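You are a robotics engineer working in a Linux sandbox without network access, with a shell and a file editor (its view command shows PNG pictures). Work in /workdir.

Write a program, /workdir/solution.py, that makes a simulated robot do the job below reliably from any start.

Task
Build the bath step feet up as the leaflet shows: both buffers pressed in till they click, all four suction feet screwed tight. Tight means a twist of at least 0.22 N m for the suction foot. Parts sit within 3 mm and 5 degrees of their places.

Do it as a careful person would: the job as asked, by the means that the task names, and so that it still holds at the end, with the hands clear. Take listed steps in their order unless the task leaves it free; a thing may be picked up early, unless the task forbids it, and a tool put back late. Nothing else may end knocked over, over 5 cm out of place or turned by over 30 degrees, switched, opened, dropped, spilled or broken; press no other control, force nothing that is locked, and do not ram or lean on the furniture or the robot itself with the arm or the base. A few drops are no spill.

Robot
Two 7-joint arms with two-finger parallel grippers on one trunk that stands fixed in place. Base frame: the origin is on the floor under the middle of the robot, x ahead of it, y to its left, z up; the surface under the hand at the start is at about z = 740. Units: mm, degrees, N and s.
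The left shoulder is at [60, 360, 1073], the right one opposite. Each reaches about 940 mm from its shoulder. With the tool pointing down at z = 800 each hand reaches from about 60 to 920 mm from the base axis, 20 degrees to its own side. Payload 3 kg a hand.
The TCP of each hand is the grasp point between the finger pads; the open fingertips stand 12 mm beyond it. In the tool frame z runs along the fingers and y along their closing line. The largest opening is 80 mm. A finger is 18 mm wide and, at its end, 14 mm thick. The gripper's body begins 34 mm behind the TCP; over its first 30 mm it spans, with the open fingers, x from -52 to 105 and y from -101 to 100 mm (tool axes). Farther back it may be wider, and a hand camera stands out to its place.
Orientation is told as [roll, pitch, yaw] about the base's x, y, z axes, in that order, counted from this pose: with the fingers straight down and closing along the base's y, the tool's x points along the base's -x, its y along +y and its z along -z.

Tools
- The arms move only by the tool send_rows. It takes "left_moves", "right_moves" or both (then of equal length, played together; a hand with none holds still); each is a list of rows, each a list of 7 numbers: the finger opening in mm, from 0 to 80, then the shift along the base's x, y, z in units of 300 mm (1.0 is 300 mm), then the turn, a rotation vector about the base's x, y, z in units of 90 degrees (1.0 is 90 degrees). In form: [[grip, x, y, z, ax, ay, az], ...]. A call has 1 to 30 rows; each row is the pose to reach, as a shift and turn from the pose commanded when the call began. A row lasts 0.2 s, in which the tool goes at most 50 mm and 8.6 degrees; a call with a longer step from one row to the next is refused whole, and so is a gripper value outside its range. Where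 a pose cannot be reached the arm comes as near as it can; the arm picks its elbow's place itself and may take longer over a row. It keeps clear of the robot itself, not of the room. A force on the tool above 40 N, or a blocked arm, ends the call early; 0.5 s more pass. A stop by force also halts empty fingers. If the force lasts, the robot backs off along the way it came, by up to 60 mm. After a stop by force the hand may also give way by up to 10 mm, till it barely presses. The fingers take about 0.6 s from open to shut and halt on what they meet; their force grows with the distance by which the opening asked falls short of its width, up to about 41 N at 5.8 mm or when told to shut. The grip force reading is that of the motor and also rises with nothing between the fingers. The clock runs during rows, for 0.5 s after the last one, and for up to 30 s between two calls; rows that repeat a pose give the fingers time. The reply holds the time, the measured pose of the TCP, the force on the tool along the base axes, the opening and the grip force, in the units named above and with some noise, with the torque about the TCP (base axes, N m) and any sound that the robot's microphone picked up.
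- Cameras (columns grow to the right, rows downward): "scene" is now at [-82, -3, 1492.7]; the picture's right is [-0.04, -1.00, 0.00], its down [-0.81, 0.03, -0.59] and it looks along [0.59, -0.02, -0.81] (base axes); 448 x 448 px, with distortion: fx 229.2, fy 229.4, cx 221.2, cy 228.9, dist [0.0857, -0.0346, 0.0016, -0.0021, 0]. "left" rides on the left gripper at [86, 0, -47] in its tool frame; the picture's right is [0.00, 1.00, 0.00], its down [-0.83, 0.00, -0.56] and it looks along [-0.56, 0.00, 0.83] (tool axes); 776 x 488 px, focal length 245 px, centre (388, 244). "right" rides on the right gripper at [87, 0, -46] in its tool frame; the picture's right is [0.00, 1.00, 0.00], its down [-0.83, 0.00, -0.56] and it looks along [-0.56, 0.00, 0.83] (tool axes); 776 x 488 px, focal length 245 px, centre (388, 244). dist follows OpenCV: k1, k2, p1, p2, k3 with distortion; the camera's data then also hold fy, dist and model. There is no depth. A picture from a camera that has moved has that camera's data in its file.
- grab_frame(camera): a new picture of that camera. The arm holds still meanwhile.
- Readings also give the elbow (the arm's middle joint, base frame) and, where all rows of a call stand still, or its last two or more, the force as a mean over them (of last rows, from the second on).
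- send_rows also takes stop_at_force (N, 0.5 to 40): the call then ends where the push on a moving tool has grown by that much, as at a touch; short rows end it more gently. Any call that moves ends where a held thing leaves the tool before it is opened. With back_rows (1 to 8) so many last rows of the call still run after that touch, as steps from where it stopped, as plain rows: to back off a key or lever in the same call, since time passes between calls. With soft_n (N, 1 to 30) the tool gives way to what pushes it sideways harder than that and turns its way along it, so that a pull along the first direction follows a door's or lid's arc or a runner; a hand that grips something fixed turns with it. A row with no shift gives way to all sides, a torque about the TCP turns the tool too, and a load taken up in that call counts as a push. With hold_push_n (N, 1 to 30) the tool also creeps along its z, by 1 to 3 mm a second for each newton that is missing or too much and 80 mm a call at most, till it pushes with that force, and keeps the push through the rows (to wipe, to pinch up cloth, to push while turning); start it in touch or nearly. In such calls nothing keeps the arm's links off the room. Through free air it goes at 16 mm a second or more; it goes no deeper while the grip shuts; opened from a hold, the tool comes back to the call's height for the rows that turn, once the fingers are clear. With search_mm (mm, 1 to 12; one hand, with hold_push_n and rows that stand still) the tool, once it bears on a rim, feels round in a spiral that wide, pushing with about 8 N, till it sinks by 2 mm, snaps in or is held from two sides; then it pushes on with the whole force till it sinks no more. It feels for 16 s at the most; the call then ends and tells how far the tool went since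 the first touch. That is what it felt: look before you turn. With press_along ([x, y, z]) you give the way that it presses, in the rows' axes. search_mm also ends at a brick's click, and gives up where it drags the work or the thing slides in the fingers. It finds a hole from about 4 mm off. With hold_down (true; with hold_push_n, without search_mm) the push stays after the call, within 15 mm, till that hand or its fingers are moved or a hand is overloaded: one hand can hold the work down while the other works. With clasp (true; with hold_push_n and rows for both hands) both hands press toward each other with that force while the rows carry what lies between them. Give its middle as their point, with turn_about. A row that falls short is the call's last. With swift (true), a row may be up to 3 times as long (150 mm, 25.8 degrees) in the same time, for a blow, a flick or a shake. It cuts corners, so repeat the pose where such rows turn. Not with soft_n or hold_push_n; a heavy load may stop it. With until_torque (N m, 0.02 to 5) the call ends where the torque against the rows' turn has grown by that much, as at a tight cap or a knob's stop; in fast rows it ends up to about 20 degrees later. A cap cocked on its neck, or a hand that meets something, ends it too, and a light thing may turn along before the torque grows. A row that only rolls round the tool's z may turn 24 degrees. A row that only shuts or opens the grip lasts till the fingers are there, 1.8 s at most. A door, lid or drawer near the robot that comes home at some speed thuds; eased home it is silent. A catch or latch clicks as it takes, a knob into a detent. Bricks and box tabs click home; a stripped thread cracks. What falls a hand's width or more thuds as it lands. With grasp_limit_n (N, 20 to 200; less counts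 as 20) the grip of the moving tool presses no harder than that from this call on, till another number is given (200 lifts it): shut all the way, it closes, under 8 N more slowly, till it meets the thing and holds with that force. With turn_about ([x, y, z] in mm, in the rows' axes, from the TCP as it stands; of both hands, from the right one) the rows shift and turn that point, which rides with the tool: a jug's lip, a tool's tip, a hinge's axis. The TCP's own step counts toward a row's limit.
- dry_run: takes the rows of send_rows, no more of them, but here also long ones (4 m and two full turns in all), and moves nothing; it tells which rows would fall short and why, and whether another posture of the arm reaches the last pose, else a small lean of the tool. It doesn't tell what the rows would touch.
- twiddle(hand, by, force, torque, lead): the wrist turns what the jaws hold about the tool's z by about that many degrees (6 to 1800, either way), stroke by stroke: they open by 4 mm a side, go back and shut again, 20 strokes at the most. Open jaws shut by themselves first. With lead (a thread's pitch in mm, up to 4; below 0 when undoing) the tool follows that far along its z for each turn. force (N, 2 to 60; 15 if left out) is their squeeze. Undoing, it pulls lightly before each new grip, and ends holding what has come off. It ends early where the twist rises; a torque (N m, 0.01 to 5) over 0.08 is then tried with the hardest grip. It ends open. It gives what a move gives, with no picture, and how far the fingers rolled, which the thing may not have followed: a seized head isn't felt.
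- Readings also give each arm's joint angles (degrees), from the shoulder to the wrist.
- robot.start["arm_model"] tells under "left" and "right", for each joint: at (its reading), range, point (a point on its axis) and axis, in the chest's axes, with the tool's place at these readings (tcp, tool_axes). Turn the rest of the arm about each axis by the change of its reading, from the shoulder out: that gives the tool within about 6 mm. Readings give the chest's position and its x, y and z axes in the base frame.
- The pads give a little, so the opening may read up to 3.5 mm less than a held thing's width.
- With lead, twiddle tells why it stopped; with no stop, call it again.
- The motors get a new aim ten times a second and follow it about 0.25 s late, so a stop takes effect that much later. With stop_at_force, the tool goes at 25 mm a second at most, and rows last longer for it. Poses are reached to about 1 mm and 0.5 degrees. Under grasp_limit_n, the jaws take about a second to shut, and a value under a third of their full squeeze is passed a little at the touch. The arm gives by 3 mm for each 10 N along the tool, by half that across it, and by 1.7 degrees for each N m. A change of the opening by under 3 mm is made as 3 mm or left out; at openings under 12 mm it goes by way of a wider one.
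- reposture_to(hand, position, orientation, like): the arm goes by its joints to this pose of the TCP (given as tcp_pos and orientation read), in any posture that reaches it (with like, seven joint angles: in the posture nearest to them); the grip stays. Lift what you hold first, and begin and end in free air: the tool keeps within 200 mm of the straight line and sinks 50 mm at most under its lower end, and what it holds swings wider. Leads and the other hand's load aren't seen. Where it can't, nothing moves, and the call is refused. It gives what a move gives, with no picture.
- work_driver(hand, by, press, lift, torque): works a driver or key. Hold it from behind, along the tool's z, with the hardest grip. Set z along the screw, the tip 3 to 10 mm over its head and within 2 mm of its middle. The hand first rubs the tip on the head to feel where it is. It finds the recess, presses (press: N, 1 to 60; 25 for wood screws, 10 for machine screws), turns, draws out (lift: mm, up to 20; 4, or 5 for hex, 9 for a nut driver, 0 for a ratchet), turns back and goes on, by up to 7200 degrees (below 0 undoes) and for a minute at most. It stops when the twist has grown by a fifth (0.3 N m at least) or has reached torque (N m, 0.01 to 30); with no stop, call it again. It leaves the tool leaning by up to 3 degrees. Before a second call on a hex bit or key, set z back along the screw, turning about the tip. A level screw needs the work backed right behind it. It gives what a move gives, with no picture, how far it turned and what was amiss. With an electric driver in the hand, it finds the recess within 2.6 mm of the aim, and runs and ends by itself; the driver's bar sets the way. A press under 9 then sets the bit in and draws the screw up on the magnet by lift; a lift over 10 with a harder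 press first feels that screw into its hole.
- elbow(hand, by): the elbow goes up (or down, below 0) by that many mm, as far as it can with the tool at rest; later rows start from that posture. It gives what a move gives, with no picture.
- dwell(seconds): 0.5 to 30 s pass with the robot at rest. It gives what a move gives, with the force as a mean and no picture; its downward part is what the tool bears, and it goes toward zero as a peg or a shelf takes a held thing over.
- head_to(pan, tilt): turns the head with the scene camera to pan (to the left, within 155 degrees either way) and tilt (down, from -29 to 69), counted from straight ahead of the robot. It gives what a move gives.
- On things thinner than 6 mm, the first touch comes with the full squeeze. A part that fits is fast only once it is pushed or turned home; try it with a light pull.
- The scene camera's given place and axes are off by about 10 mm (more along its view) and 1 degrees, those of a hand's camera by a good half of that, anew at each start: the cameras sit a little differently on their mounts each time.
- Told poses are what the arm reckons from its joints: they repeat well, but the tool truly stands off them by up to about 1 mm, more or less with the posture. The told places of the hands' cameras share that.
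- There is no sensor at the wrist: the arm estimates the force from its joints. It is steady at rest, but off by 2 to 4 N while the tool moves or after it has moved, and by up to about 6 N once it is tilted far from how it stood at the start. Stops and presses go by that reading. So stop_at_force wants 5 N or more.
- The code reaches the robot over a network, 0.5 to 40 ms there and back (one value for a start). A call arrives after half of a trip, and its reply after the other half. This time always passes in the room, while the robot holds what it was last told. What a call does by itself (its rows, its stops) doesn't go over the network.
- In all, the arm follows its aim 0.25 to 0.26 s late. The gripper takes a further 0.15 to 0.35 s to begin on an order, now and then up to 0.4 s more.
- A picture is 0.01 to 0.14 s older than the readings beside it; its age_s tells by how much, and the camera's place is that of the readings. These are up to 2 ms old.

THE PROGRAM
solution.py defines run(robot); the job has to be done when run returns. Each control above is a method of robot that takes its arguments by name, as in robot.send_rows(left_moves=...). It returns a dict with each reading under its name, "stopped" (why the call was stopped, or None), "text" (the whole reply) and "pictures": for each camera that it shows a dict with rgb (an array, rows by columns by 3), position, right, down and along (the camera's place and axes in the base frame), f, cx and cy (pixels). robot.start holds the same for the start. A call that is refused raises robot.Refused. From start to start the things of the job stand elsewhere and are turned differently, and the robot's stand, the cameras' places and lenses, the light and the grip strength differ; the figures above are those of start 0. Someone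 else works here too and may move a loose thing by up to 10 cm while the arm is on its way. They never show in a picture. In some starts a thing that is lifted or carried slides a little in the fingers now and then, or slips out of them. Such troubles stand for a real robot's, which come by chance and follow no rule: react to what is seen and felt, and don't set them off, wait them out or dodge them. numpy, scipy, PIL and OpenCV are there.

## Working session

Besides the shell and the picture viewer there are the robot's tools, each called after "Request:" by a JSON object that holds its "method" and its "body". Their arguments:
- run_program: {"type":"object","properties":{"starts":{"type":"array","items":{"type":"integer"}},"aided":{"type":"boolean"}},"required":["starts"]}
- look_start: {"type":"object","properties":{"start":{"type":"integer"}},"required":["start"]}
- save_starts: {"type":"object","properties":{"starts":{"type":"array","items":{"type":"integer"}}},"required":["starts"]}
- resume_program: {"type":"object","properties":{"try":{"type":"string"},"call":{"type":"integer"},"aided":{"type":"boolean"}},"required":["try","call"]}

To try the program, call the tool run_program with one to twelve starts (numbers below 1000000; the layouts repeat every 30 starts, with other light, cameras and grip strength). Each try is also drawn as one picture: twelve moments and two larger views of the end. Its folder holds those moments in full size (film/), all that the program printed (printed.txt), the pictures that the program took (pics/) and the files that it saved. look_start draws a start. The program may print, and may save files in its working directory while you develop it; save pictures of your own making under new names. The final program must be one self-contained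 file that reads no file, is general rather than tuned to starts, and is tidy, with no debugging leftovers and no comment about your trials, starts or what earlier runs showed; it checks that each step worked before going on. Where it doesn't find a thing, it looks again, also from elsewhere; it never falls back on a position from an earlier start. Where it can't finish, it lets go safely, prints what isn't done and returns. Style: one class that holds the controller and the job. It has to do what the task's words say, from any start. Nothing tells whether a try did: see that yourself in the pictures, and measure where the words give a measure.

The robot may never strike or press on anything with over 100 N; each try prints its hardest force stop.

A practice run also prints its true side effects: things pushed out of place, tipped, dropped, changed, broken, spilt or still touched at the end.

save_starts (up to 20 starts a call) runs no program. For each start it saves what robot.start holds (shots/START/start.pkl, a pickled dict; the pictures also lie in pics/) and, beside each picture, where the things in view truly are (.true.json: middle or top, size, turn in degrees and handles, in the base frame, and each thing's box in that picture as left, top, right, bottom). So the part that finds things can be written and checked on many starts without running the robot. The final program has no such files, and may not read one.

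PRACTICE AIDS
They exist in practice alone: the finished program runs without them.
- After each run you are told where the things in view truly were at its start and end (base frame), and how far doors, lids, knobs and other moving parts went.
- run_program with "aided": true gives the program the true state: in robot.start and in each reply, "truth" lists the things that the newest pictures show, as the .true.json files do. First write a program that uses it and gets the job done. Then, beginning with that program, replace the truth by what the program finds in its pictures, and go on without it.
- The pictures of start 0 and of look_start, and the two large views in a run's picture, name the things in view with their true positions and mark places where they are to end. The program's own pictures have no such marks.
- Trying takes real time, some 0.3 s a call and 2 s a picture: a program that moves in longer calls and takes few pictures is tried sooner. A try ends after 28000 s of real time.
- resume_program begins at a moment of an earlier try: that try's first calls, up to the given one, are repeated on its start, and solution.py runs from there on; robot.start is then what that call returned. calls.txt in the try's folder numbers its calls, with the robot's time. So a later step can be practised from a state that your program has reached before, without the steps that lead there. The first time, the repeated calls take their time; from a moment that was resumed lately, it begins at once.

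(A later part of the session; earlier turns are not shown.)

Request:
{"method": "run_program", "body": {"starts": [71,72,73,74,75,76,77,78], "aided": true}}

```text
start 71: the program ran to its end; ended at 451 s after 311 calls; force stops 0; side effects: none; picture: runs/025_start71/film.png
truly, at the start (base frame, mm): leg tube middle [480.0, 160.0, 777.0], turned -90.0 degrees; spacer middle [630.0, 160.0, 764.0], turned -90.0 degrees; leg tube middle [480.0, 225.0, 777.0], turned -90.0 degrees; spacer middle [630.0, 225.0, 764.0], turned -90.0 degrees; leg tube middle [550.0, 160.0, 777.0], turned -90.0 degrees; spacer middle [700.0, 160.0, 764.0], turned -90.0 degrees; leg tube middle [550.0, 225.0, 777.0], turned -90.0 degrees; spacer middle [700.0, 225.0, 764.0], turned -90.0 degrees; long brace middle [595.0, 353.0, 766.0], turned 0.0 degrees; cross brace middle [650.0, -377.0, 766.0], turned 0.0 degrees; long brace middle [595.0, 287.0, 766.0], turned 0.0 degrees; cross brace middle [650.0, -443.0, 766.0], turned 0.0 degrees; suction foot middle [480.0, -250.0, 769.0], turned -90.0 degrees; suction foot middle [480.0, -335.0, 769.0], turned -90.0 degrees; suction foot middle [570.0, -250.0, 769.0], turned -90.0 degrees; suction foot middle [480.0, -420.0, 769.0], turned -90.0 degrees
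truly, at the end (base frame, mm): leg tube middle [493.0, -160.0, 791.0], turned -59.0 degrees; spacer middle [630.0, 160.0, 764.0], turned -90.0 degrees; leg tube middle [629.0, 70.0, 791.0], turned -54.0 degrees; spacer middle [630.0, 225.0, 764.0], turned -90.0 degrees; leg tube middle [493.0, 70.0, 791.0], turned -45.0 degrees; spacer middle [700.0, 160.0, 764.0], turned -90.0 degrees; leg tube middle [630.0, -160.0, 791.0], turned -135.0 degrees; spacer middle [700.0, 225.0, 764.0], turned -90.0 degrees; long brace middle [629.0, -46.0, 820.0], turned 90.0 degrees; cross brace middle [650.0, -377.0, 766.0], turned 0.0 degrees; long brace middle [494.0, -46.0, 820.0], turned -90.0 degrees; cross brace middle [650.0, -443.0, 766.0], turned 0.0 degrees; suction foot middle [480.0, -250.0, 769.0], turned -90.0 degrees; suction foot middle [480.0, -335.0, 769.0], turned -90.0 degrees; suction foot middle [570.0, -250.0, 769.0], turned -90.0 degrees; suction foot middle [480.0, -420.0, 769.0], turned -90.0 degrees
Trying again: INJECTED buffer r3.
Trying again: the buffer is no longer where it was.
Trying again: INJECTED leg tube r8.
Trying again: INJECTED long brace r8.
Stopped: EXPERIMENT OVER. Not done: cross brace, cross brace, spacer, spacer, spacer, spacer, suction foot, suction foot, suction foot, suction foot
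BUILT 8 clock 451.4

start 72: the program ran to its end; ended at 401 s after 240 calls; force stops 1, the hardest at 40 N; side effects: none; picture: runs/025_start72/film.png
truly, at the start (base frame, mm): leg tube middle [480.0, 160.0, 777.0], turned -90.0 degrees; spacer middle [630.0, 160.0, 764.0], turned -90.0 degrees; leg tube middle [480.0, 225.0, 777.0], turned -90.0 degrees; spacer middle [630.0, 225.0, 764.0], turned -90.0 degrees; leg tube middle [550.0, 160.0, 777.0], turned -90.0 degrees; spacer middle [700.0, 160.0, 764.0], turned -90.0 degrees; leg tube middle [550.0, 225.0, 777.0], turned -90.0 degrees; spacer middle [700.0, 225.0, 764.0], turned -90.0 degrees; long brace middle [595.0, 353.0, 766.0], turned 0.0 degrees; cross brace middle [650.0, -377.0, 766.0], turned 0.0 degrees; long brace middle [595.0, 287.0, 766.0], turned 0.0 degrees; cross brace middle [650.0, -443.0, 766.0], turned 0.0 degrees; suction foot middle [480.0, -250.0, 769.0], turned -90.0 degrees; suction foot middle [480.0, -335.0, 769.0], turned -90.0 degrees; suction foot middle [570.0, -250.0, 769.0], turned -90.0 degrees; suction foot middle [480.0, -420.0, 769.0], turned -90.0 degrees
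truly, at the end (base frame, mm): leg tube middle [630.0, -160.0, 791.0], turned -60.0 degrees; spacer middle [630.0, 160.0, 764.0], turned -90.0 degrees; leg tube middle [493.0, -160.0, 791.0], turned -134.0 degrees; spacer middle [630.0, 225.0, 764.0], turned -90.0 degrees; leg tube middle [630.0, 67.0, 886.0], turned -90.0 degrees; spacer middle [700.0, 160.0, 764.0], turned -90.0 degrees; leg tube middle [493.0, 70.0, 791.0], turned -135.0 degrees; spacer middle [700.0, 225.0, 764.0], turned -90.0 degrees; long brace middle [595.0, 353.0, 766.0], turned 0.0 degrees; cross brace middle [650.0, -377.0, 766.0], turned 0.0 degrees; long brace middle [595.0, 287.0, 766.0], turned 0.0 degrees; cross brace middle [650.0, -443.0, 766.0], turned 0.0 degrees; suction foot middle [480.0, -250.0, 769.0], turned -90.0 degrees; suction foot middle [480.0, -335.0, 769.0], turned -90.0 degrees; suction foot middle [570.0, -250.0, 769.0], turned -90.0 degrees; suction foot middle [480.0, -420.0, 769.0], turned -90.0 degrees
Trying again: the fingers did not close on the buffer.
Trying again: INJECTED buffer r3.
Trying again: INJECTED leg tube r8.
Stopped: no leg tube that can be taken is to be seen. Not done: leg tube, long brace, long brace, cross brace, cross brace, spacer, spacer, spacer, spacer, suction foot, suction foot, suction foot, suction foot
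BUILT 5 clock 400.7

start 73: the program ran to its end; ended at 419 s after 283 calls; force stops 0; side effects: none; picture: runs/025_start73/film.png
truly, at the start (base frame, mm): leg tube middle [480.0, 160.0, 777.0], turned -90.0 degrees; spacer middle [630.0, 160.0, 764.0], turned -90.0 degrees; leg tube middle [480.0, 225.0, 777.0], turned -90.0 degrees; spacer middle [630.0, 225.0, 764.0], turned -90.0 degrees; leg tube middle [550.0, 160.0, 777.0], turned -90.0 degrees; spacer middle [700.0, 160.0, 764.0], turned -90.0 degrees; leg tube middle [550.0, 225.0, 777.0], turned -90.0 degrees; spacer middle [700.0, 225.0, 764.0], turned -90.0 degrees; long brace middle [595.0, 353.0, 766.0], turned 0.0 degrees; cross brace middle [650.0, -377.0, 766.0], turned 0.0 degrees; long brace middle [595.0, 287.0, 766.0], turned 0.0 degrees; cross brace middle [650.0, -443.0, 766.0], turned 0.0 degrees; suction foot middle [480.0, -250.0, 769.0], turned -90.0 degrees; suction foot middle [480.0, -335.0, 769.0], turned -90.0 degrees; suction foot middle [570.0, -250.0, 769.0], turned -90.0 degrees; suction foot middle [480.0, -420.0, 769.0], turned -90.0 degrees
truly, at the end (base frame, mm): leg tube middle [493.0, -160.0, 791.0], turned -134.0 degrees; spacer middle [627.0, 161.0, 764.0], turned -90.0 degrees; leg tube middle [630.0, -160.0, 791.0], turned -90.0 degrees; spacer middle [630.0, 238.0, 764.0], turned -92.0 degrees; leg tube middle [630.0, 69.0, 791.0], turned -89.0 degrees; spacer middle [700.0, 160.0, 764.0], turned -90.0 degrees; leg tube middle [493.0, 70.0, 791.0], turned -135.0 degrees; spacer middle [700.0, 225.0, 764.0], turned -90.0 degrees; long brace middle [494.0, -45.0, 820.0], turned -90.0 degrees; cross brace middle [650.0, -377.0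, 766.0], turned 0.0 degrees; long brace middle [630.0, -45.0, 820.0], turned -90.0 degrees; cross brace middle [650.0, -443.0, 766.0], turned 0.0 degrees; suction foot middle [480.0, -250.0, 769.0], turned -90.0 degrees; suction foot middle [480.0, -335.0, 769.0], turned -90.0 degrees; suction foot middle [570.0, -250.0, 769.0], turned -90.0 degrees; suction foot middle [480.0, -420.0, 769.0], turned -90.0 degrees
Trying again: INJECTED buffer r4.
Trying again: INJECTED leg tube r8.
Trying again: INJECTED long brace r8.
Stopped: EXPERIMENT OVER. Not done: cross brace, cross brace, spacer, spacer, spacer, spacer, suction foot, suction foot, suction foot, suction foot
BUILT 8 clock 418.6

start 74: the program ran to its end; ended at 563 s after 353 calls; force stops 0; side effects: none; picture: runs/025_start74/film.png
truly, at the start (base frame, mm): leg tube middle [480.0, 160.0, 777.0], turned -90.0 degrees; spacer middle [630.0, 160.0, 764.0], turned -90.0 degrees; leg tube middle [480.0, 225.0, 777.0], turned -90.0 degrees; spacer middle [630.0, 225.0, 764.0], turned -90.0 degrees; leg tube middle [550.0, 160.0, 777.0], turned -90.0 degrees; spacer middle [700.0, 160.0, 764.0], turned -90.0 degrees; leg tube middle [550.0, 225.0, 777.0], turned -90.0 degrees; spacer middle [700.0, 225.0, 764.0], turned -90.0 degrees; long brace middle [595.0, 353.0, 766.0], turned 0.0 degrees; cross brace middle [650.0, -377.0, 766.0], turned 0.0 degrees; long brace middle [595.0, 287.0, 766.0], turned 0.0 degrees; cross brace middle [650.0, -443.0, 766.0], turned 0.0 degrees; suction foot middle [480.0, -250.0, 769.0], turned -90.0 degrees; suction foot middle [480.0, -335.0, 769.0], turned -90.0 degrees; suction foot middle [570.0, -250.0, 769.0], turned -90.0 degrees;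 suction foot middle [480.0, -420.0, 769.0], turned -90.0 degrees
truly, at the end (base frame, mm): leg tube middle [629.0, -160.0, 791.0], turned -59.0 degrees; spacer middle [630.0, 160.0, 764.0], turned -90.0 degrees; leg tube middle [493.0, -160.0, 791.0], turned -132.0 degrees; spacer middle [630.0, 225.0, 764.0], turned -90.0 degrees; leg tube middle [629.0, 70.0, 791.0], turned -107.0 degrees; spacer middle [700.0, 160.0, 764.0], turned -90.0 degrees; leg tube middle [493.0, 70.0, 791.0], turned -135.0 degrees; spacer middle [700.0, 225.0, 764.0], turned -90.0 degrees; long brace middle [630.0, -46.0, 820.0], turned -90.0 degrees; cross brace middle [650.0, -377.0, 766.0], turned 0.0 degrees; long brace middle [494.0, -46.0, 820.0], turned 90.0 degrees; cross brace middle [650.0, -443.0, 766.0], turned 0.0 degrees; suction foot middle [480.0, -250.0, 769.0], turned -90.0 degrees; suction foot middle [480.0, -335.0, 769.0], turned -90.0 degrees; suction foot middle [570.0, -250.0, 769.0], turned -90.0 degrees; suction foot middle [480.0, -420.0, 769.0], turned -90.0 degrees
Trying again: INJECTED buffer r3.
Trying again: INJECTED leg tube r6.
Trying again: INJECTED long brace r4.
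Stopped: EXPERIMENT OVER. Not done: cross brace, cross brace, spacer, spacer, spacer, spacer, suction foot, suction foot, suction foot, suction foot
BUILT 8 clock 563.1

start 75: the program ran to its end; ended at 435 s after 292 calls; force stops 10, the hardest at 54 N; side effects: none; picture: runs/025_start75/film.png
truly, at the start (base frame, mm): leg tube middle [480.0, 160.0, 777.0], turned -90.0 degrees; spacer middle [630.0, 160.0, 764.0], turned -90.0 degrees; leg tube middle [480.0, 225.0, 777.0], turned -90.0 degrees; spacer middle [630.0, 225.0, 764.0], turned -90.0 degrees; leg tube middle [550.0, 160.0, 777.0], turned -90.0 degrees; spacer middle [700.0, 160.0, 764.0], turned -90.0 degrees; leg tube middle [550.0, 225.0, 777.0], turned -90.0 degrees; spacer middle [700.0, 225.0, 764.0], turned -90.0 degrees; long brace middle [595.0, 353.0, 766.0], turned 0.0 degrees; cross brace middle [650.0, -377.0, 766.0], turned 0.0 degrees; long brace middle [595.0, 287.0, 766.0], turned 0.0 degrees; cross brace middle [650.0, -443.0, 766.0], turned 0.0 degrees; suction foot middle [480.0, -250.0, 769.0], turned -90.0 degrees; suction foot middle [480.0, -335.0, 769.0], turned -90.0 degrees; suction foot middle [570.0, -250.0, 769.0], turned -90.0 degrees; suction foot middle [480.0, -420.0, 769.0], turned -90.0 degrees
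truly, at the end (base frame, mm): leg tube middle [630.0, -160.0, 791.0], turned -45.0 degrees; spacer middle [630.0, 160.0, 764.0], turned -90.0 degrees; leg tube middle [475.0, 70.0, 781.0], turned -1.0 degrees; spacer middle [630.0, 225.0, 764.0], turned -90.0 degrees; leg tube middle [494.0, 70.0, 818.0], turned -91.0 degrees; spacer middle [700.0, 160.0, 764.0], turned -90.0 degrees; leg tube middle [493.0, -160.0, 791.0], turned -135.0 degrees; spacer middle [700.0, 225.0, 764.0], turned -90.0 degrees; long brace middle [595.0, 353.0, 766.0], turned 0.0 degrees; cross brace middle [650.0, -377.0, 766.0], turned 0.0 degrees; long brace middle [595.0, 287.0, 766.0], turned 0.0 degrees; cross brace middle [650.0, -443.0, 766.0], turned 0.0 degrees; suction foot middle [480.0, -250.0, 769.0], turned -90.0 degrees; suction foot middle [480.0, -335.0, 769.0], turned -90.0 degrees; suction foot middle [570.0, -250.0, 769.0], turned -90.0 degrees; suction foot middle [480.0, -420.0, 769.0], turned -90.0 degrees
Trying again: INJECTED buffer r3.
Trying again: the leg tube is no longer where it was.
Trying again: INJECTED leg tube r7.
Trying again: a leg tube does not go all the way down.
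Trying again: a leg tube does not go all the way down.
Trying again: a leg tube does not go all the way down.
Trying again: a leg tube does not go all the way down.
Trying again: a leg tube does not go all the way down.
Trying again: a leg tube does not go all the way down.
Trying again: a leg tube does not go all the way down.
Trying again: a leg tube does not go all the way down.
Trying again: a leg tube does not go all the way down.
Trying again: a leg tube does not go all the way down.
Stopped: the leg tube could not be put on. Not done: leg tube, leg tube, long brace, long brace, cross brace, cross brace, spacer, spacer, spacer, spacer, suction foot, suction foot, suction foot, suction foot
BUILT 4 clock 435.4

start 76: the program ran to its end; ended at 1640 s after 885 calls; force stops 1, the hardest at 40 N; side effects: none; picture: runs/025_start76/film.png
truly, at the start (base frame, mm): leg tube middle [480.0, 160.0, 777.0], turned -90.0 degrees; spacer middle [630.0, 160.0, 764.0], turned -90.0 degrees; leg tube middle [480.0, 225.0, 777.0], turned -90.0 degrees; spacer middle [630.0, 225.0, 764.0], turned -90.0 degrees; leg tube middle [550.0, 160.0, 777.0], turned -90.0 degrees; spacer middle [700.0, 160.0, 764.0], turned -90.0 degrees; leg tube middle [550.0, 225.0, 777.0], turned -90.0 degrees; spacer middle [700.0, 225.0, 764.0], turned -90.0 degrees; long brace middle [595.0, 353.0, 766.0], turned 0.0 degrees; cross brace middle [650.0, -377.0, 766.0], turned 0.0 degrees; long brace middle [595.0, 287.0, 766.0], turned 0.0 degrees; cross brace middle [650.0, -443.0, 766.0], turned 0.0 degrees; suction foot middle [480.0, -250.0, 769.0], turned -90.0 degrees; suction foot middle [480.0, -335.0, 769.0], turned -90.0 degrees; suction foot middle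 [570.0, -250.0, 769.0], turned -90.0 degrees; suction foot middle [480.0, -420.0, 769.0], turned -90.0 degrees
truly, at the end (base frame, mm): leg tube middle [493.0, -161.0, 791.0], turned -135.0 degrees; spacer middle [630.0, 160.0, 764.0], turned -90.0 degrees; leg tube middle [629.0, 69.0, 791.0], turned 164.0 degrees; spacer middle [630.0, 225.0, 764.0], turned -90.0 degrees; leg tube middle [493.0, 69.0, 791.0], turned -90.0 degrees; spacer middle [700.0, 160.0, 764.0], turned -90.0 degrees; leg tube middle [629.0, -161.0, 791.0], turned -135.0 degrees; spacer middle [695.0, 209.0, 764.0], turned -107.0 degrees; long brace middle [591.0, 288.0, 774.0], turned -17.0 degrees; cross brace middle [651.0, -377.0, 766.0], turned 0.0 degrees; long brace middle [591.0, 288.0, 766.0], turned -17.0 degrees; cross brace middle [651.0, -443.0, 766.0], turned 0.0 degrees; suction foot middle [480.0, -250.0, 769.0], turned -90.0 degrees; suction foot middle [480.0, -335.0, 769.0], turned -90.0 degrees; suction foot middle [570.0, -250.0, 769.0], turned -90.0 degrees; suction foot middle [481.0, -420.0, 769.0], turned -90.0 degrees
Trying again: INJECTED buffer r4.
Trying again: INJECTED leg tube r7.
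Trying again: INJECTED long brace r6.
Trying again: the long brace does not go on.
Trying again: the long brace does not go on.
Trying again: the long brace does not go on.
Trying again: the long brace does not go on.
Trying again: the long brace does not go on.
Trying again: the long brace does not go on.
Trying again: the long brace does not go on.
Trying again: the long brace does not go on.
Trying again: the long brace does not go on.
Stopped: the long brace could not be put on. Not done: long brace, long brace, cross brace, cross brace, spacer, spacer, spacer, spacer, suction foot, suction foot, suction foot, suction foot
BUILT 6 clock 1640.4

start 77: the program ran to its end; ended at 611 s after 378 calls; force stops 1, the hardest at 40 N; side effects: none; picture: runs/025_start77/film.png
truly, at the start (base frame, mm): leg tube middle [480.0, 160.0, 777.0], turned -90.0 degrees; spacer middle [630.0, 160.0, 764.0], turned -90.0 degrees; leg tube middle [480.0, 225.0, 777.0], turned -90.0 degrees; spacer middle [630.0, 225.0, 764.0], turned -90.0 degrees; leg tube middle [550.0, 160.0, 777.0], turned -90.0 degrees; spacer middle [700.0, 160.0, 764.0], turned -90.0 degrees; leg tube middle [550.0, 225.0, 777.0], turned -90.0 degrees; spacer middle [700.0, 225.0, 764.0], turned -90.0 degrees; long brace middle [595.0, 353.0, 766.0], turned 0.0 degrees; cross brace middle [650.0, -377.0, 766.0], turned 0.0 degrees; long brace middle [595.0, 287.0, 766.0], turned 0.0 degrees; cross brace middle [650.0, -443.0, 766.0], turned 0.0 degrees; suction foot middle [480.0, -250.0, 769.0], turned -90.0 degrees; suction foot middle [480.0, -335.0, 769.0], turned -90.0 degrees; suction foot middle [570.0, -250.0, 769.0], turned -90.0 degrees; suction foot middle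 [480.0, -420.0, 769.0], turned -90.0 degrees
truly, at the end (base frame, mm): leg tube middle [493.0, 70.0, 791.0], turned -135.0 degrees; spacer middle [630.0, 160.0, 764.0], turned -90.0 degrees; leg tube middle [629.0, 70.0, 791.0], turned -45.0 degrees; spacer middle [630.0, 225.0, 764.0], turned -90.0 degrees; leg tube middle [629.0, -160.0, 791.0], turned -91.0 degrees; spacer middle [700.0, 160.0, 764.0], turned -90.0 degrees; leg tube middle [493.0, -160.0, 791.0], turned -135.0 degrees; spacer middle [700.0, 225.0, 764.0], turned -90.0 degrees; long brace middle [630.0, -46.0, 821.0], turned 90.0 degrees; cross brace middle [650.0, -377.0, 766.0], turned 0.0 degrees; long brace middle [494.0, -46.0, 820.0], turned 90.0 degrees; cross brace middle [650.0, -443.0, 766.0], turned 0.0 degrees; suction foot middle [480.0, -250.0, 769.0], turned -90.0 degrees; suction foot middle [480.0, -335.0, 769.0], turned -90.0 degrees; suction foot middle [570.0, -250.0, 769.0], turned -90.0 degrees; suction foot middle [480.0, -420.0, 769.0], turned -90.0 degrees
Trying again: the buffer is no longer where it was.
Trying again: INJECTED buffer r3.
Trying again: INJECTED leg tube r7.
Trying again: the leg tube slipped out of the fingers.
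Trying again: INJECTED long brace r7.
Stopped: EXPERIMENT OVER. Not done: cross brace, cross brace, spacer, spacer, spacer, spacer, suction foot, suction foot, suction foot, suction foot
BUILT 8 clock 611.1

start 78: the program ran to its end; ended at 555 s after 358 calls; force stops 2, the hardest at 43 N; side effects: none; picture: runs/025_start78/film.png
truly, at the start (base frame, mm): leg tube middle [480.0, 160.0, 777.0], turned -90.0 degrees; spacer middle [630.0, 160.0, 764.0], turned -90.0 degrees; leg tube middle [480.0, 225.0, 777.0], turned -90.0 degrees; spacer middle [630.0, 225.0, 764.0], turned -90.0 degrees; leg tube middle [550.0, 160.0, 777.0], turned -90.0 degrees; spacer middle [700.0, 160.0, 764.0], turned -90.0 degrees; leg tube middle [550.0, 225.0, 777.0], turned -90.0 degrees; spacer middle [700.0, 225.0, 764.0], turned -90.0 degrees; long brace middle [595.0, 353.0, 766.0], turned 0.0 degrees; cross brace middle [650.0, -377.0, 766.0], turned 0.0 degrees; long brace middle [595.0, 287.0, 766.0], turned 0.0 degrees; cross brace middle [650.0, -443.0, 766.0], turned 0.0 degrees; suction foot middle [480.0, -250.0, 769.0], turned -90.0 degrees; suction foot middle [480.0, -335.0, 769.0], turned -90.0 degrees; suction foot middle [570.0, -250.0, 769.0], turned -90.0 degrees; suction foot middle [480.0, -420.0, 769.0], turned -90.0 degrees
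truly, at the end (base frame, mm): leg tube middle [629.0, -160.0, 791.0], turned -133.0 degrees; spacer middle [630.0, 160.0, 764.0], turned -90.0 degrees; leg tube middle [493.0, 70.0, 791.0], turned -89.0 degrees; spacer middle [630.0, 225.0, 764.0], turned -90.0 degrees; leg tube middle [629.0, 70.0, 791.0], turned -103.0 degrees; spacer middle [700.0, 160.0, 764.0], turned -90.0 degrees; leg tube middle [493.0, -161.0, 791.0], turned -134.0 degrees; spacer middle [700.0, 224.0, 764.0], turned -90.0 degrees; long brace middle [604.0, 248.0, 766.0], turned 4.0 degrees; cross brace middle [650.0, -377.0, 766.0], turned 0.0 degrees; long brace middle [629.0, -45.0, 820.0], turned -90.0 degrees; cross brace middle [650.0, -443.0, 766.0], turned 0.0 degrees; suction foot middle [480.0, -250.0, 769.0], turned -90.0 degrees; suction foot middle [480.0, -335.0, 769.0], turned -90.0 degrees; suction foot middle [570.0, -250.0, 769.0], turned -90.0 degrees; suction foot middle [480.0, -420.0, 769.0], turned -90.0 degrees
Trying again: INJECTED buffer r5.
SKIP buffer no buffer that can be taken is to be seen
Trying again: INJECTED leg tube r7.
Trying again: a leg tube does not go all the way down.
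Trying again: a leg tube does not go all the way down.
Trying again: a leg tube does not go all the way down.
Trying again: a leg tube does not go all the way down.
Trying again: a leg tube does not go all the way down.
Trying again: INJECTED long brace r6.
Trying again: something is in the way of the fingers at the long brace.
Stopped: no long brace that can be taken is to be seen. Not done: long brace, cross brace, cross brace, spacer, spacer, spacer, spacer, suction foot, suction foot, suction foot, suction foot
BUILT 7 clock 554.9
```

```bash
cd /workdir; grep -n "INJECTED leg" -B4 -A14 runs/025_start72/log.txt | sed 's/array//g; s/  */ /g' | cut -c1-230; echo; grep "^\*\|^Try\|^SKIP" runs/025_start78/log.txt | grep -v "track_\|calibrate" | sed 's/array//g; s/  */ /g; s/ cpu.*//' | cut -c1-250 | sed -n '9,75p'
```

```text
261- #201 t323.1 holds<take l [551.0 159.6 798.4] [0.0 0.0 0.0] F[0.2 0.7 -0.1] T[-0.14 0.0 -0.02] o27.3
262- #202 PIC 50 take<mount
263-* take ('leg tube', ([550.5 , 160.14, 752.13, 0. , 0. , 0. ]), ([ -0.04, 0. , -46.57, 0. , 0. , 0. ]), ([0.5 , 0.26, 0.5 , 0.58]), 'TRUE [550.0, 160.0, 777.0] yaw-90.0 tilt0') cpu0.3
264- #203 t326.2 put_on<mount l [629.3 69.2 942.4] [-0.1 0.2 0.1] F[-0.6 0.1 0.7] T[0.0 -0.17 -0.19] o45.3
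265:Trying again: INJECTED leg tube r8.
266- #204 t326.9 let_go<mount l [629.3 69.2 942.4] [0.0 0.2 0.1] F[-0.6 0.1 0.6] T[0.01 -0.16 -0.19] o45.3
267- #205 t327.6 rise<let_go l [629.3 69.2 942.3] [0.0 0.2 0.1] F[-0.6 0.1 0.7] T[0.0 -0.16 -0.19] o45.3
268- #206 PIC 51 over_seat<mount
269-* over_seat ('leg tube', None, 0.2, 0.2) cpu0.3
270- #207 t329.7 travel<survey l [531.1 244.0 986.7] [0.2 -0.3 0.0] F[-0.8 1.4 0.8] T[-0.07 -0.1 -0.12] o80.1
271- #208 PIC 52 survey<find
272-* survey long(596,287) long(596,353) spac(630,160) spac(700,225) spac(700,160) spac(630,225) cpu5.4
273- #209 t336.8 park<travel l [520.3 434.8 1009.9] [0.2 -0.3 0.0] F[0.2 -0.8 -0.3] T[0.09 -0.12 -0.11] o80.1
274- #210 t338.6 travel<survey r [529.4 -335.6 987.8] [-0.2 0.1 -0.1] F[0.8 -1.3 0.9] T[0.2 0.14 0.04] o79.5
275- #211 PIC 53 survey<find
276-* survey cros(652,-378) cros(651,-444) suct(570,-250) suct(480,-420) suct(480,-250) suct(480,-335) cpu6.2
277- #212 t346.5 park<travel r [519.2 -525.9 1009.5] [-0.1 0.1 -0.1] F[1.1 -0.3 1.6] T[0.03 0.08 0.02] o79.5
278- #213 t347.9 travel<survey l [471.8 334.0 986.6] [0.3 -0.3 0.0] F[0.1 0.6 0.4] T[-0.03 0.05 -0.09] o80.1
279- #214 PIC 54 survey<find

* survey cros(652,-377) cros(651,-443) suct(480,-420) suct(570,-250) suct(480,-335) suct(480,-250) buff(670,-315) buff(670,-250)
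* find ('buffer', ([ 670., -315., 753., 0., 0., 0.]), [])
* take ('buffer', ([ 669.84, -314.57, 753.46, 0. , 0. , 0. ]), ([ -0.34, 0. , -23.03, 0. , 0.13, 0. ]), ([0.68, 0.31, 0.68, 0.46]), '')
* put_on ('buffer', 'over seat', 1.3)
* over_seat ('buffer', -0.8, 0.66, 0.66)
* mount =========== buffer (0, -45, 0) t=118.2
* survey cros(652,-377) cros(652,-443) suct(570,-250) suct(481,-420) suct(481,-335) suct(480,-250) buff(670,-250)
* find ('buffer', ([ 670., -250., 753., 0., 0., 0.]), [])
* take ('buffer', ([ 670.11, -249.71, 753.46, 0. , 0. , 0. ]), ([ -0.17, 0. , -23.82, 0. , 0.12, 0. ]), ([0.63, 0.28, 0.63, 0.36]), '')
Trying again: INJECTED buffer r5.
* survey cros(652,-377) cros(652,-443) suct(481,-420) suct(570,-250) suct(481,-335) suct(480,-250) aske(643,-178)
* survey long(595,288) long(594,354) spac(699,226) spac(699,161) spac(629,161) spac(629,226) leg (549,161) leg (480,161) leg (549,226) leg (479,226) toppled buffer0(646,-185)
* survey cros(651,-377) cros(651,-443) suct(570,-250) suct(480,-250) suct(480,-335) suct(480,-420) aske(647,-167)
* survey long(594,354) long(596,287) spac(630,161) spac(630,226) spac(700,226) spac(700,161) leg (480,160) leg (550,160) leg (480,225) leg (550,226)
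* survey cros(651,-443) cros(651,-377) suct(480,-250) suct(481,-335) suct(571,-250) suct(481,-419) spac(630,161) spac(700,161) aske(647,-172)
* survey long(593,354) long(594,288) spac(699,226) spac(699,161) spac(629,225) spac(629,160) leg (479,225) leg (479,160) leg (549,225) leg (549,160) toppled buffer0(643,-182)
* survey long(595,287) cros(653,-445) cros(652,-378) suct(481,-419) suct(571,-249) suct(481,-334) suct(481,-250) spac(630,161) spac(700,161) spac(630,226) spac(700,226) leg (480,160) leg (550,160) leg (675,305) aske(657,-190)
* survey long(594,356) long(593,289) cros(652,-378) cros(652,-444) suct(481,-334) suct(570,-249) suct(480,-249) spac(628,226) spac(628,161) spac(698,226) spac(698,161) leg (548,160) leg (478,160) aske(634,-181)
SKIP buffer no buffer that can be taken is to be seen
* survey cros(652,-377) cros(651,-443) suct(481,-419) suct(570,-250) suct(480,-335) suct(480,-250)
* survey long(595,288) long(594,354) spac(699,226) spac(700,161) spac(630,161) spac(630,226) leg (550,161) leg (549,226) leg (480,161) leg (480,226)
* find ('leg tube', ([549., 226., 752., 0., 0., 0.]), [])
* take ('leg tube', ([549.39, 225.8 , 752.15, 0. , 0. , 0. ]), ([ 0.11, 0. , -45.78, 0. , -0.05, 0. ]), ([0.58, 0.27, 0.58, 0.54]), 'TRUE [550.0, 226.0, 777.0] yaw-90.0 tilt1')
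* put_on ('leg tube', 'over seat', 33.2)
* over_seat ('leg tube', -1.4, 0.52, 0.52)
* mount =========== leg tube (-68, -115, 0) t=248.4
* survey long(595,288) long(594,354) spac(630,161) spac(699,226) spac(700,161) spac(629,226) leg (550,161) leg (480,161) leg (480,225)
* find ('leg tube', ([550., 161., 752., 0., 0., 0.]), [])
* take ('leg tube', ([549.68, 160.77, 752.15, 0. , 0. , 0. ]), ([ 0.96, 0. , -45.92, 0. , -0.15, 0. ]), ([0.54, 0.22, 0.54, 0.61]), 'TRUE [550.0, 160.0, 777.0] yaw-90.0 tilt0')
Trying again: INJECTED leg tube r7.
* survey long(595,288) long(594,354) spac(699,226) spac(699,161) spac(629,161) spac(629,225) leg (480,160) leg (582,27) leg (479,225)
* find ('leg tube', ([480., 160., 752., 0., 0., 0.]), [])
* take ('leg tube', ([479.61, 160.37, 752.15, 0. , 0. , 0. ]), ([ -1.91, 0. , -45.71, 0. , 0.04, 0. ]), ([0.59, 0.24, 0.59, 0.58]), 'TRUE [479.0, 161.0, 777.0] yaw-90.0 tilt0')
* put_on ('leg tube', 'over seat', 37.1)
Trying again: a leg tube does not go all the way down.
* over_seat ('leg tube', 21.1, 0.44, 0.37)
Trying again: a leg tube does not go all the way down.
* over_seat ('leg tube', 19.6, 0.48, 0.38)
Trying again: a leg tube does not go all the way down.
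* over_seat ('leg tube', 18.7, 0.48, 0.4)
Trying again: a leg tube does not go all the way down.
* over_seat ('leg tube', 15.2, 0.45, 0.38)
Trying again: a leg tube does not go all the way down.
* over_seat ('leg tube', 14.1, 0.45, 0.39)
* over_seat ('leg tube', -0.7, 0.49, 0.49)
* mount =========== leg tube (68, -115, 0) t=366.7
* survey long(595,288) long(594,354) spac(630,161) spac(699,226) spac(629,226) spac(699,161) leg (582,27) leg (479,225)
* find ('leg tube', ([479., 225., 752., 0., 0., 0.]), [])
* take ('leg tube', ([479.41, 225.37, 752.15, 0. , 0. , 0. ]), ([ -0.75, 0. , -46.13, 0. , -0.08, 0. ]), ([0.56, 0.23, 0.56, 0.6 ]), 'TRUE [480.0, 226.0, 777.0] yaw-90.0 tilt0')
* put_on ('leg tube', 'over seat', 34.9)
* over_seat ('leg tube', -0.2, 0.46, 0.46)
* mount =========== leg tube (-68, 115, 0) t=408.3
* survey long(595,288) long(595,354) spac(700,161) spac(700,226) spac(630,161) spac(630,226) leg (582,27)
* find ('leg tube', ([582., 27., 758., 0., 0., 0.]), [])
* take ('leg tube', ([582.5 , 26.63, 757.65, 0. , 0. , 0. ]), ([ -0.83, 0. , -45.5 , 0. , 0.03, 0. ]), ([0.52, 0.52, 0.56]), 'TRUE [582.0, 26.0, 782.0] yaw-103.0 tilt1')
* put_on ('leg tube', 'over seat', 36.3)
* over_seat ('leg tube', -1.2, 0.48, 0.48)
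* mount =========== leg tube (68, 115, 0) t=448.6
* survey long(594,288) long(594,354) spac(699,161) spac(629,161) spac(699,226) spac(629,226)
* find ('long brace', ([594., 354., 761., -0., -0., 0.]), [])
* take ('long brace', ([593.96, 354.1 , 760.58, -0. , -0.19, 0.12]), ([ 15. , 0. , -2.11, 0. , -27.74, 0. ]), ([0.83, 0.62, 0.34, 0.83, 0.74]), 'TRUE [595.0, 354.0, 766.0] yaw0.0 tilt0')
Trying again: INJECTED long brace r6.
* survey long(595,288) spac(700,161) spac(630,161) spac(699,225) spac(629,225)
* find ('long brace', ([595., 288., 760., 0., -1., 0.]), [('long brace', [604.0, 248.0, 766.0], 90)])
* take FAILED [0.85 0.63 0.34 0.85]
Trying again: something is in the way of the fingers at the long brace.
* survey long(595,288) spac(629,161) spac(699,225) spac(699,161) spac(629,226)
```

```bash
cd /workdir; f(){ grep "^\*\|^Try\|^SKIP" runs/025_start$1/log.txt | grep -v "track_\|calibrate\|start_brace" | sed 's/array//g; s/  */ /g; s/ cpu.*//; s/spac([0-9,]*) *//g; s/suct([0-9,-]*) *//g; s/cros([0-9,-]*) *//g' | grep -A$3 "INJECTED $2" | cut -c1-210; }; echo 75; f 75 leg 4; echo 76; f 76 long 4; for s in 71 73 77; do echo $s; f $s long 5; done; echo 74; f 74 leg 30 | grep "find\|set_up\|Try"; echo 77; f 77 leg 30 | grep "find\|set_up\|Try"; for s in 71 72 73 74 75 76 77; do f $s buffer 3 | grep "find" | head -1; done; ls -l --time-style=full-iso runs/025_*/log.txt | awk '{print $7,$9}'
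```

```text
75
Trying again: INJECTED leg tube r7.
* survey long(595,288) long(595,354) leg (526,192) leg (549,226) leg (549,161) toppled leg tube0(476,62)
* find ('leg tube', ([549., 226., 752., 0., 0., 0.]), [('leg tube', [474.0, 70.0, 781.0], 90)])
* take ('leg tube', ([549.31, 225.67, 751.84, 0. , 0. , 0. ]), ([ 0.17, 0. , -45.43, 0. , 0.18, 0. ]), ([0.49, 0.25, 0.49, 0.51]), 'TRUE [550.0, 225.0, 777.0] yaw-90.0 tilt1')
* put_on ('leg tube', 'over seat', 35.8)
76
Trying again: INJECTED long brace r6.
* survey long(596,287) 
* find ('long brace', ([596., 287., 768., 1., -0., -18.]), [])
* take ('long brace', ([595.9 , 286.78, 767.86, 1.09, -0.29, -17.69]), ([ 14.28, 0. , -1.48, 0. , -27.36, 0. ]), ([0.79, 0.31, 0.34, 0.79, 0.69]), 'TRUE [591.0, 289.0, 766.0] yaw-18.0 tilt0')
* put_on FAILED [0.57 0.57]
71
Trying again: INJECTED long brace r8.
* survey long(596,287) long(593,352) 
* find ('long brace', ([593., 352., 761., 0., -0., -1.]), [])
* take ('long brace', ([592.83, 352.43, 761.32, 0. , -0.12, -0.57]), ([ 14.52, 0. , -2.4 , 0. , -27.92, 0. ]), ([0.83, 0.62, 0.35, 0.83, 0.73]), 'TRUE [592.0, 352.0, 766.0] yaw0.0 tilt0')
* put_on ('long brace', 'over seat', -0.7)
* over_seat ('long brace', 0.1, 0.7, 0.7)
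73
Trying again: INJECTED long brace r8.
* survey long(594,287) long(616,203) 
* find ('long brace', ([594., 287., 759., 0., -0., 0.]), [])
* take ('long brace', ([594.06, 286.95, 759.18, 0. , -0.23, 0.45]), ([ 14.94, 0. , -0.38, 0. , -27.59, 0. ]), ([0.83, 0.61, 0.32, 0.83, 0.69]), 'TRUE [595.0, 286.0, 766.0] yaw0.0 tilt1')
* put_on ('long brace', 'over seat', -0.5)
* over_seat ('long brace', -1.5, 0.73, 0.73)
77
Trying again: INJECTED long brace r7.
* survey long(577,193) 
* find ('long brace', ([577., 193., 769., -1., -8., 25.]), [('leg tube', [629.0, 70.0, 791.0], 179)])
* take ('long brace', ([576.65, 193.2 , 768.57, -0.84, -8.12, 25.08]), ([ 13.71, 0. , -1.98, 0. , -27.59, 0. ]), ([0.64, 0.34, 0.28, 0.85, 0.74]), 'TRUE [575.0, 192.0, 773.0] yaw25.0 tilt8')
* put_on ('long brace', 'over seat', -0.8)
* over_seat ('long brace', -0.4, 0.7, 0.7)
74
Trying again: INJECTED leg tube r6.
* find ('toppled leg tube0', ([557., 46., 759., 0., 0., 6.]), [('leg tube', [554.0, 49.0, 771.0], 90)])
* set_up (([568., 47., 777., 0., 0., 31.]), '->', ([ 691., -295., 772., 0., -0., 30.]))
* find ('toppled leg tube0', ([ 681., -301., 754., 0., 0., 30.]), [('leg tube', [679.0, -302.0, 766.0], 90)])
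* set_up (([ 681., -301., 772., 0., 0., 30.]), '->', ([ 650., -270., 771., 0., 0., 150.]))
* find ('toppled leg tube0', ([ 651., -275., 754., 0., 0., 150.]), [('leg tube', [652.0, -271.0, 766.0], 90)])
* set_up (([ 666., -284., 772., 0., -25., 150.]), '->', ([ 692., -294., 800., -0., 50., 150.]))
* find ('leg tube', ([ 687., -290., 754., 0., 0., 0.]), [])
* find ('long brace', ([595., 354., 762., 0., -0., -0.]), [])
Trying again: INJECTED long brace r4.
* find ('long brace', ([596., 352., 762., -0., 0., -0.]), [])
77
Trying again: INJECTED leg tube r7.
* find ('toppled leg tube0', ([585., 152., 752., 0., 0., 90.]), [('leg tube', [588.0, 154.0, 766.0], 90)])
* set_up (([585., 152., 770., 0., 0., 65.]), '->', ([572., 204., 770., 0., -0., -0.]))
* find ('toppled leg tube0', ([576., 209., 752., 0., 0., 0.]), [('leg tube', [575.0, 206.0, 766.0], 90)])
* set_up (([559., 209., 770., 0., -25., 0.]), '->', ([531., 205., 797., -0., 50., -0.]))
* find ('leg tube', ([540., 206., 752., 0., 0., 0.]), [('leg tube', [539.0, 205.0, 777.0], 180)])
Trying again: the leg tube slipped out of the fingers.
* find ('toppled leg tube0', ([537., 161., 752., 0., 0., 90.]), [('leg tube', [540.0, 162.0, 766.0], 90)])
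* set_up (([537., 161., 770., 0., 0., -90.]), '->', ([ 461., 205., 770., -0., 0., -150.]))
* find ('toppled leg tube0', ([466., 199., 752., 0., 0., 30.]), [('leg tube', [464.0, 198.0, 766.0], 90)])
* set_up (([451., 191., 770., -0., -25., 30.]), '->', ([532., 205., 797., 0., 50., 0.]))
* find ('leg tube', ([537., 205., 752., 0., 0., 0.]), [('leg tube', [536.0, 205.0, 777.0], 180)])
* find ('long brace', ([598., 353., 762., 0., -0., -0.]), [('leg tube', [629.0, 70.0, 791.0], 179)])
* find ('buffer', ([ 672., -315., 753., 0., 0., 0.]), [])
* find ('buffer', ([ 589., -314., 753., 0., 0., 0.]), [])
* find ('buffer', ([ 668., -314., 753., 0., 0., 0.]), [])
* find ('buffer', ([ 671., -316., 754., 0., 0., 0.]), [])
* find ('buffer', ([ 671., -314., 754., 0., 0., 0.]), [])
* find ('buffer', ([ 659., -219., 753., 0., 0., 0.]), [])
* find ('buffer', ([ 721., -331., 753., 0., 0., 0.]), [])
23:33:05.539433587 runs/025_start71/log.txt
23:28:25.023446185 runs/025_start72/log.txt
23:32:22.363435526 runs/025_start73/log.txt
23:38:29.559419036 runs/025_start74/log.txt
23:30:42.183440025 runs/025_start75/log.txt
02:23:02.502975653 runs/025_start76/log.txt
23:40:09.347414554 runs/025_start77/log.txt
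23:36:37.555424066 runs/025_start78/log.txt
```

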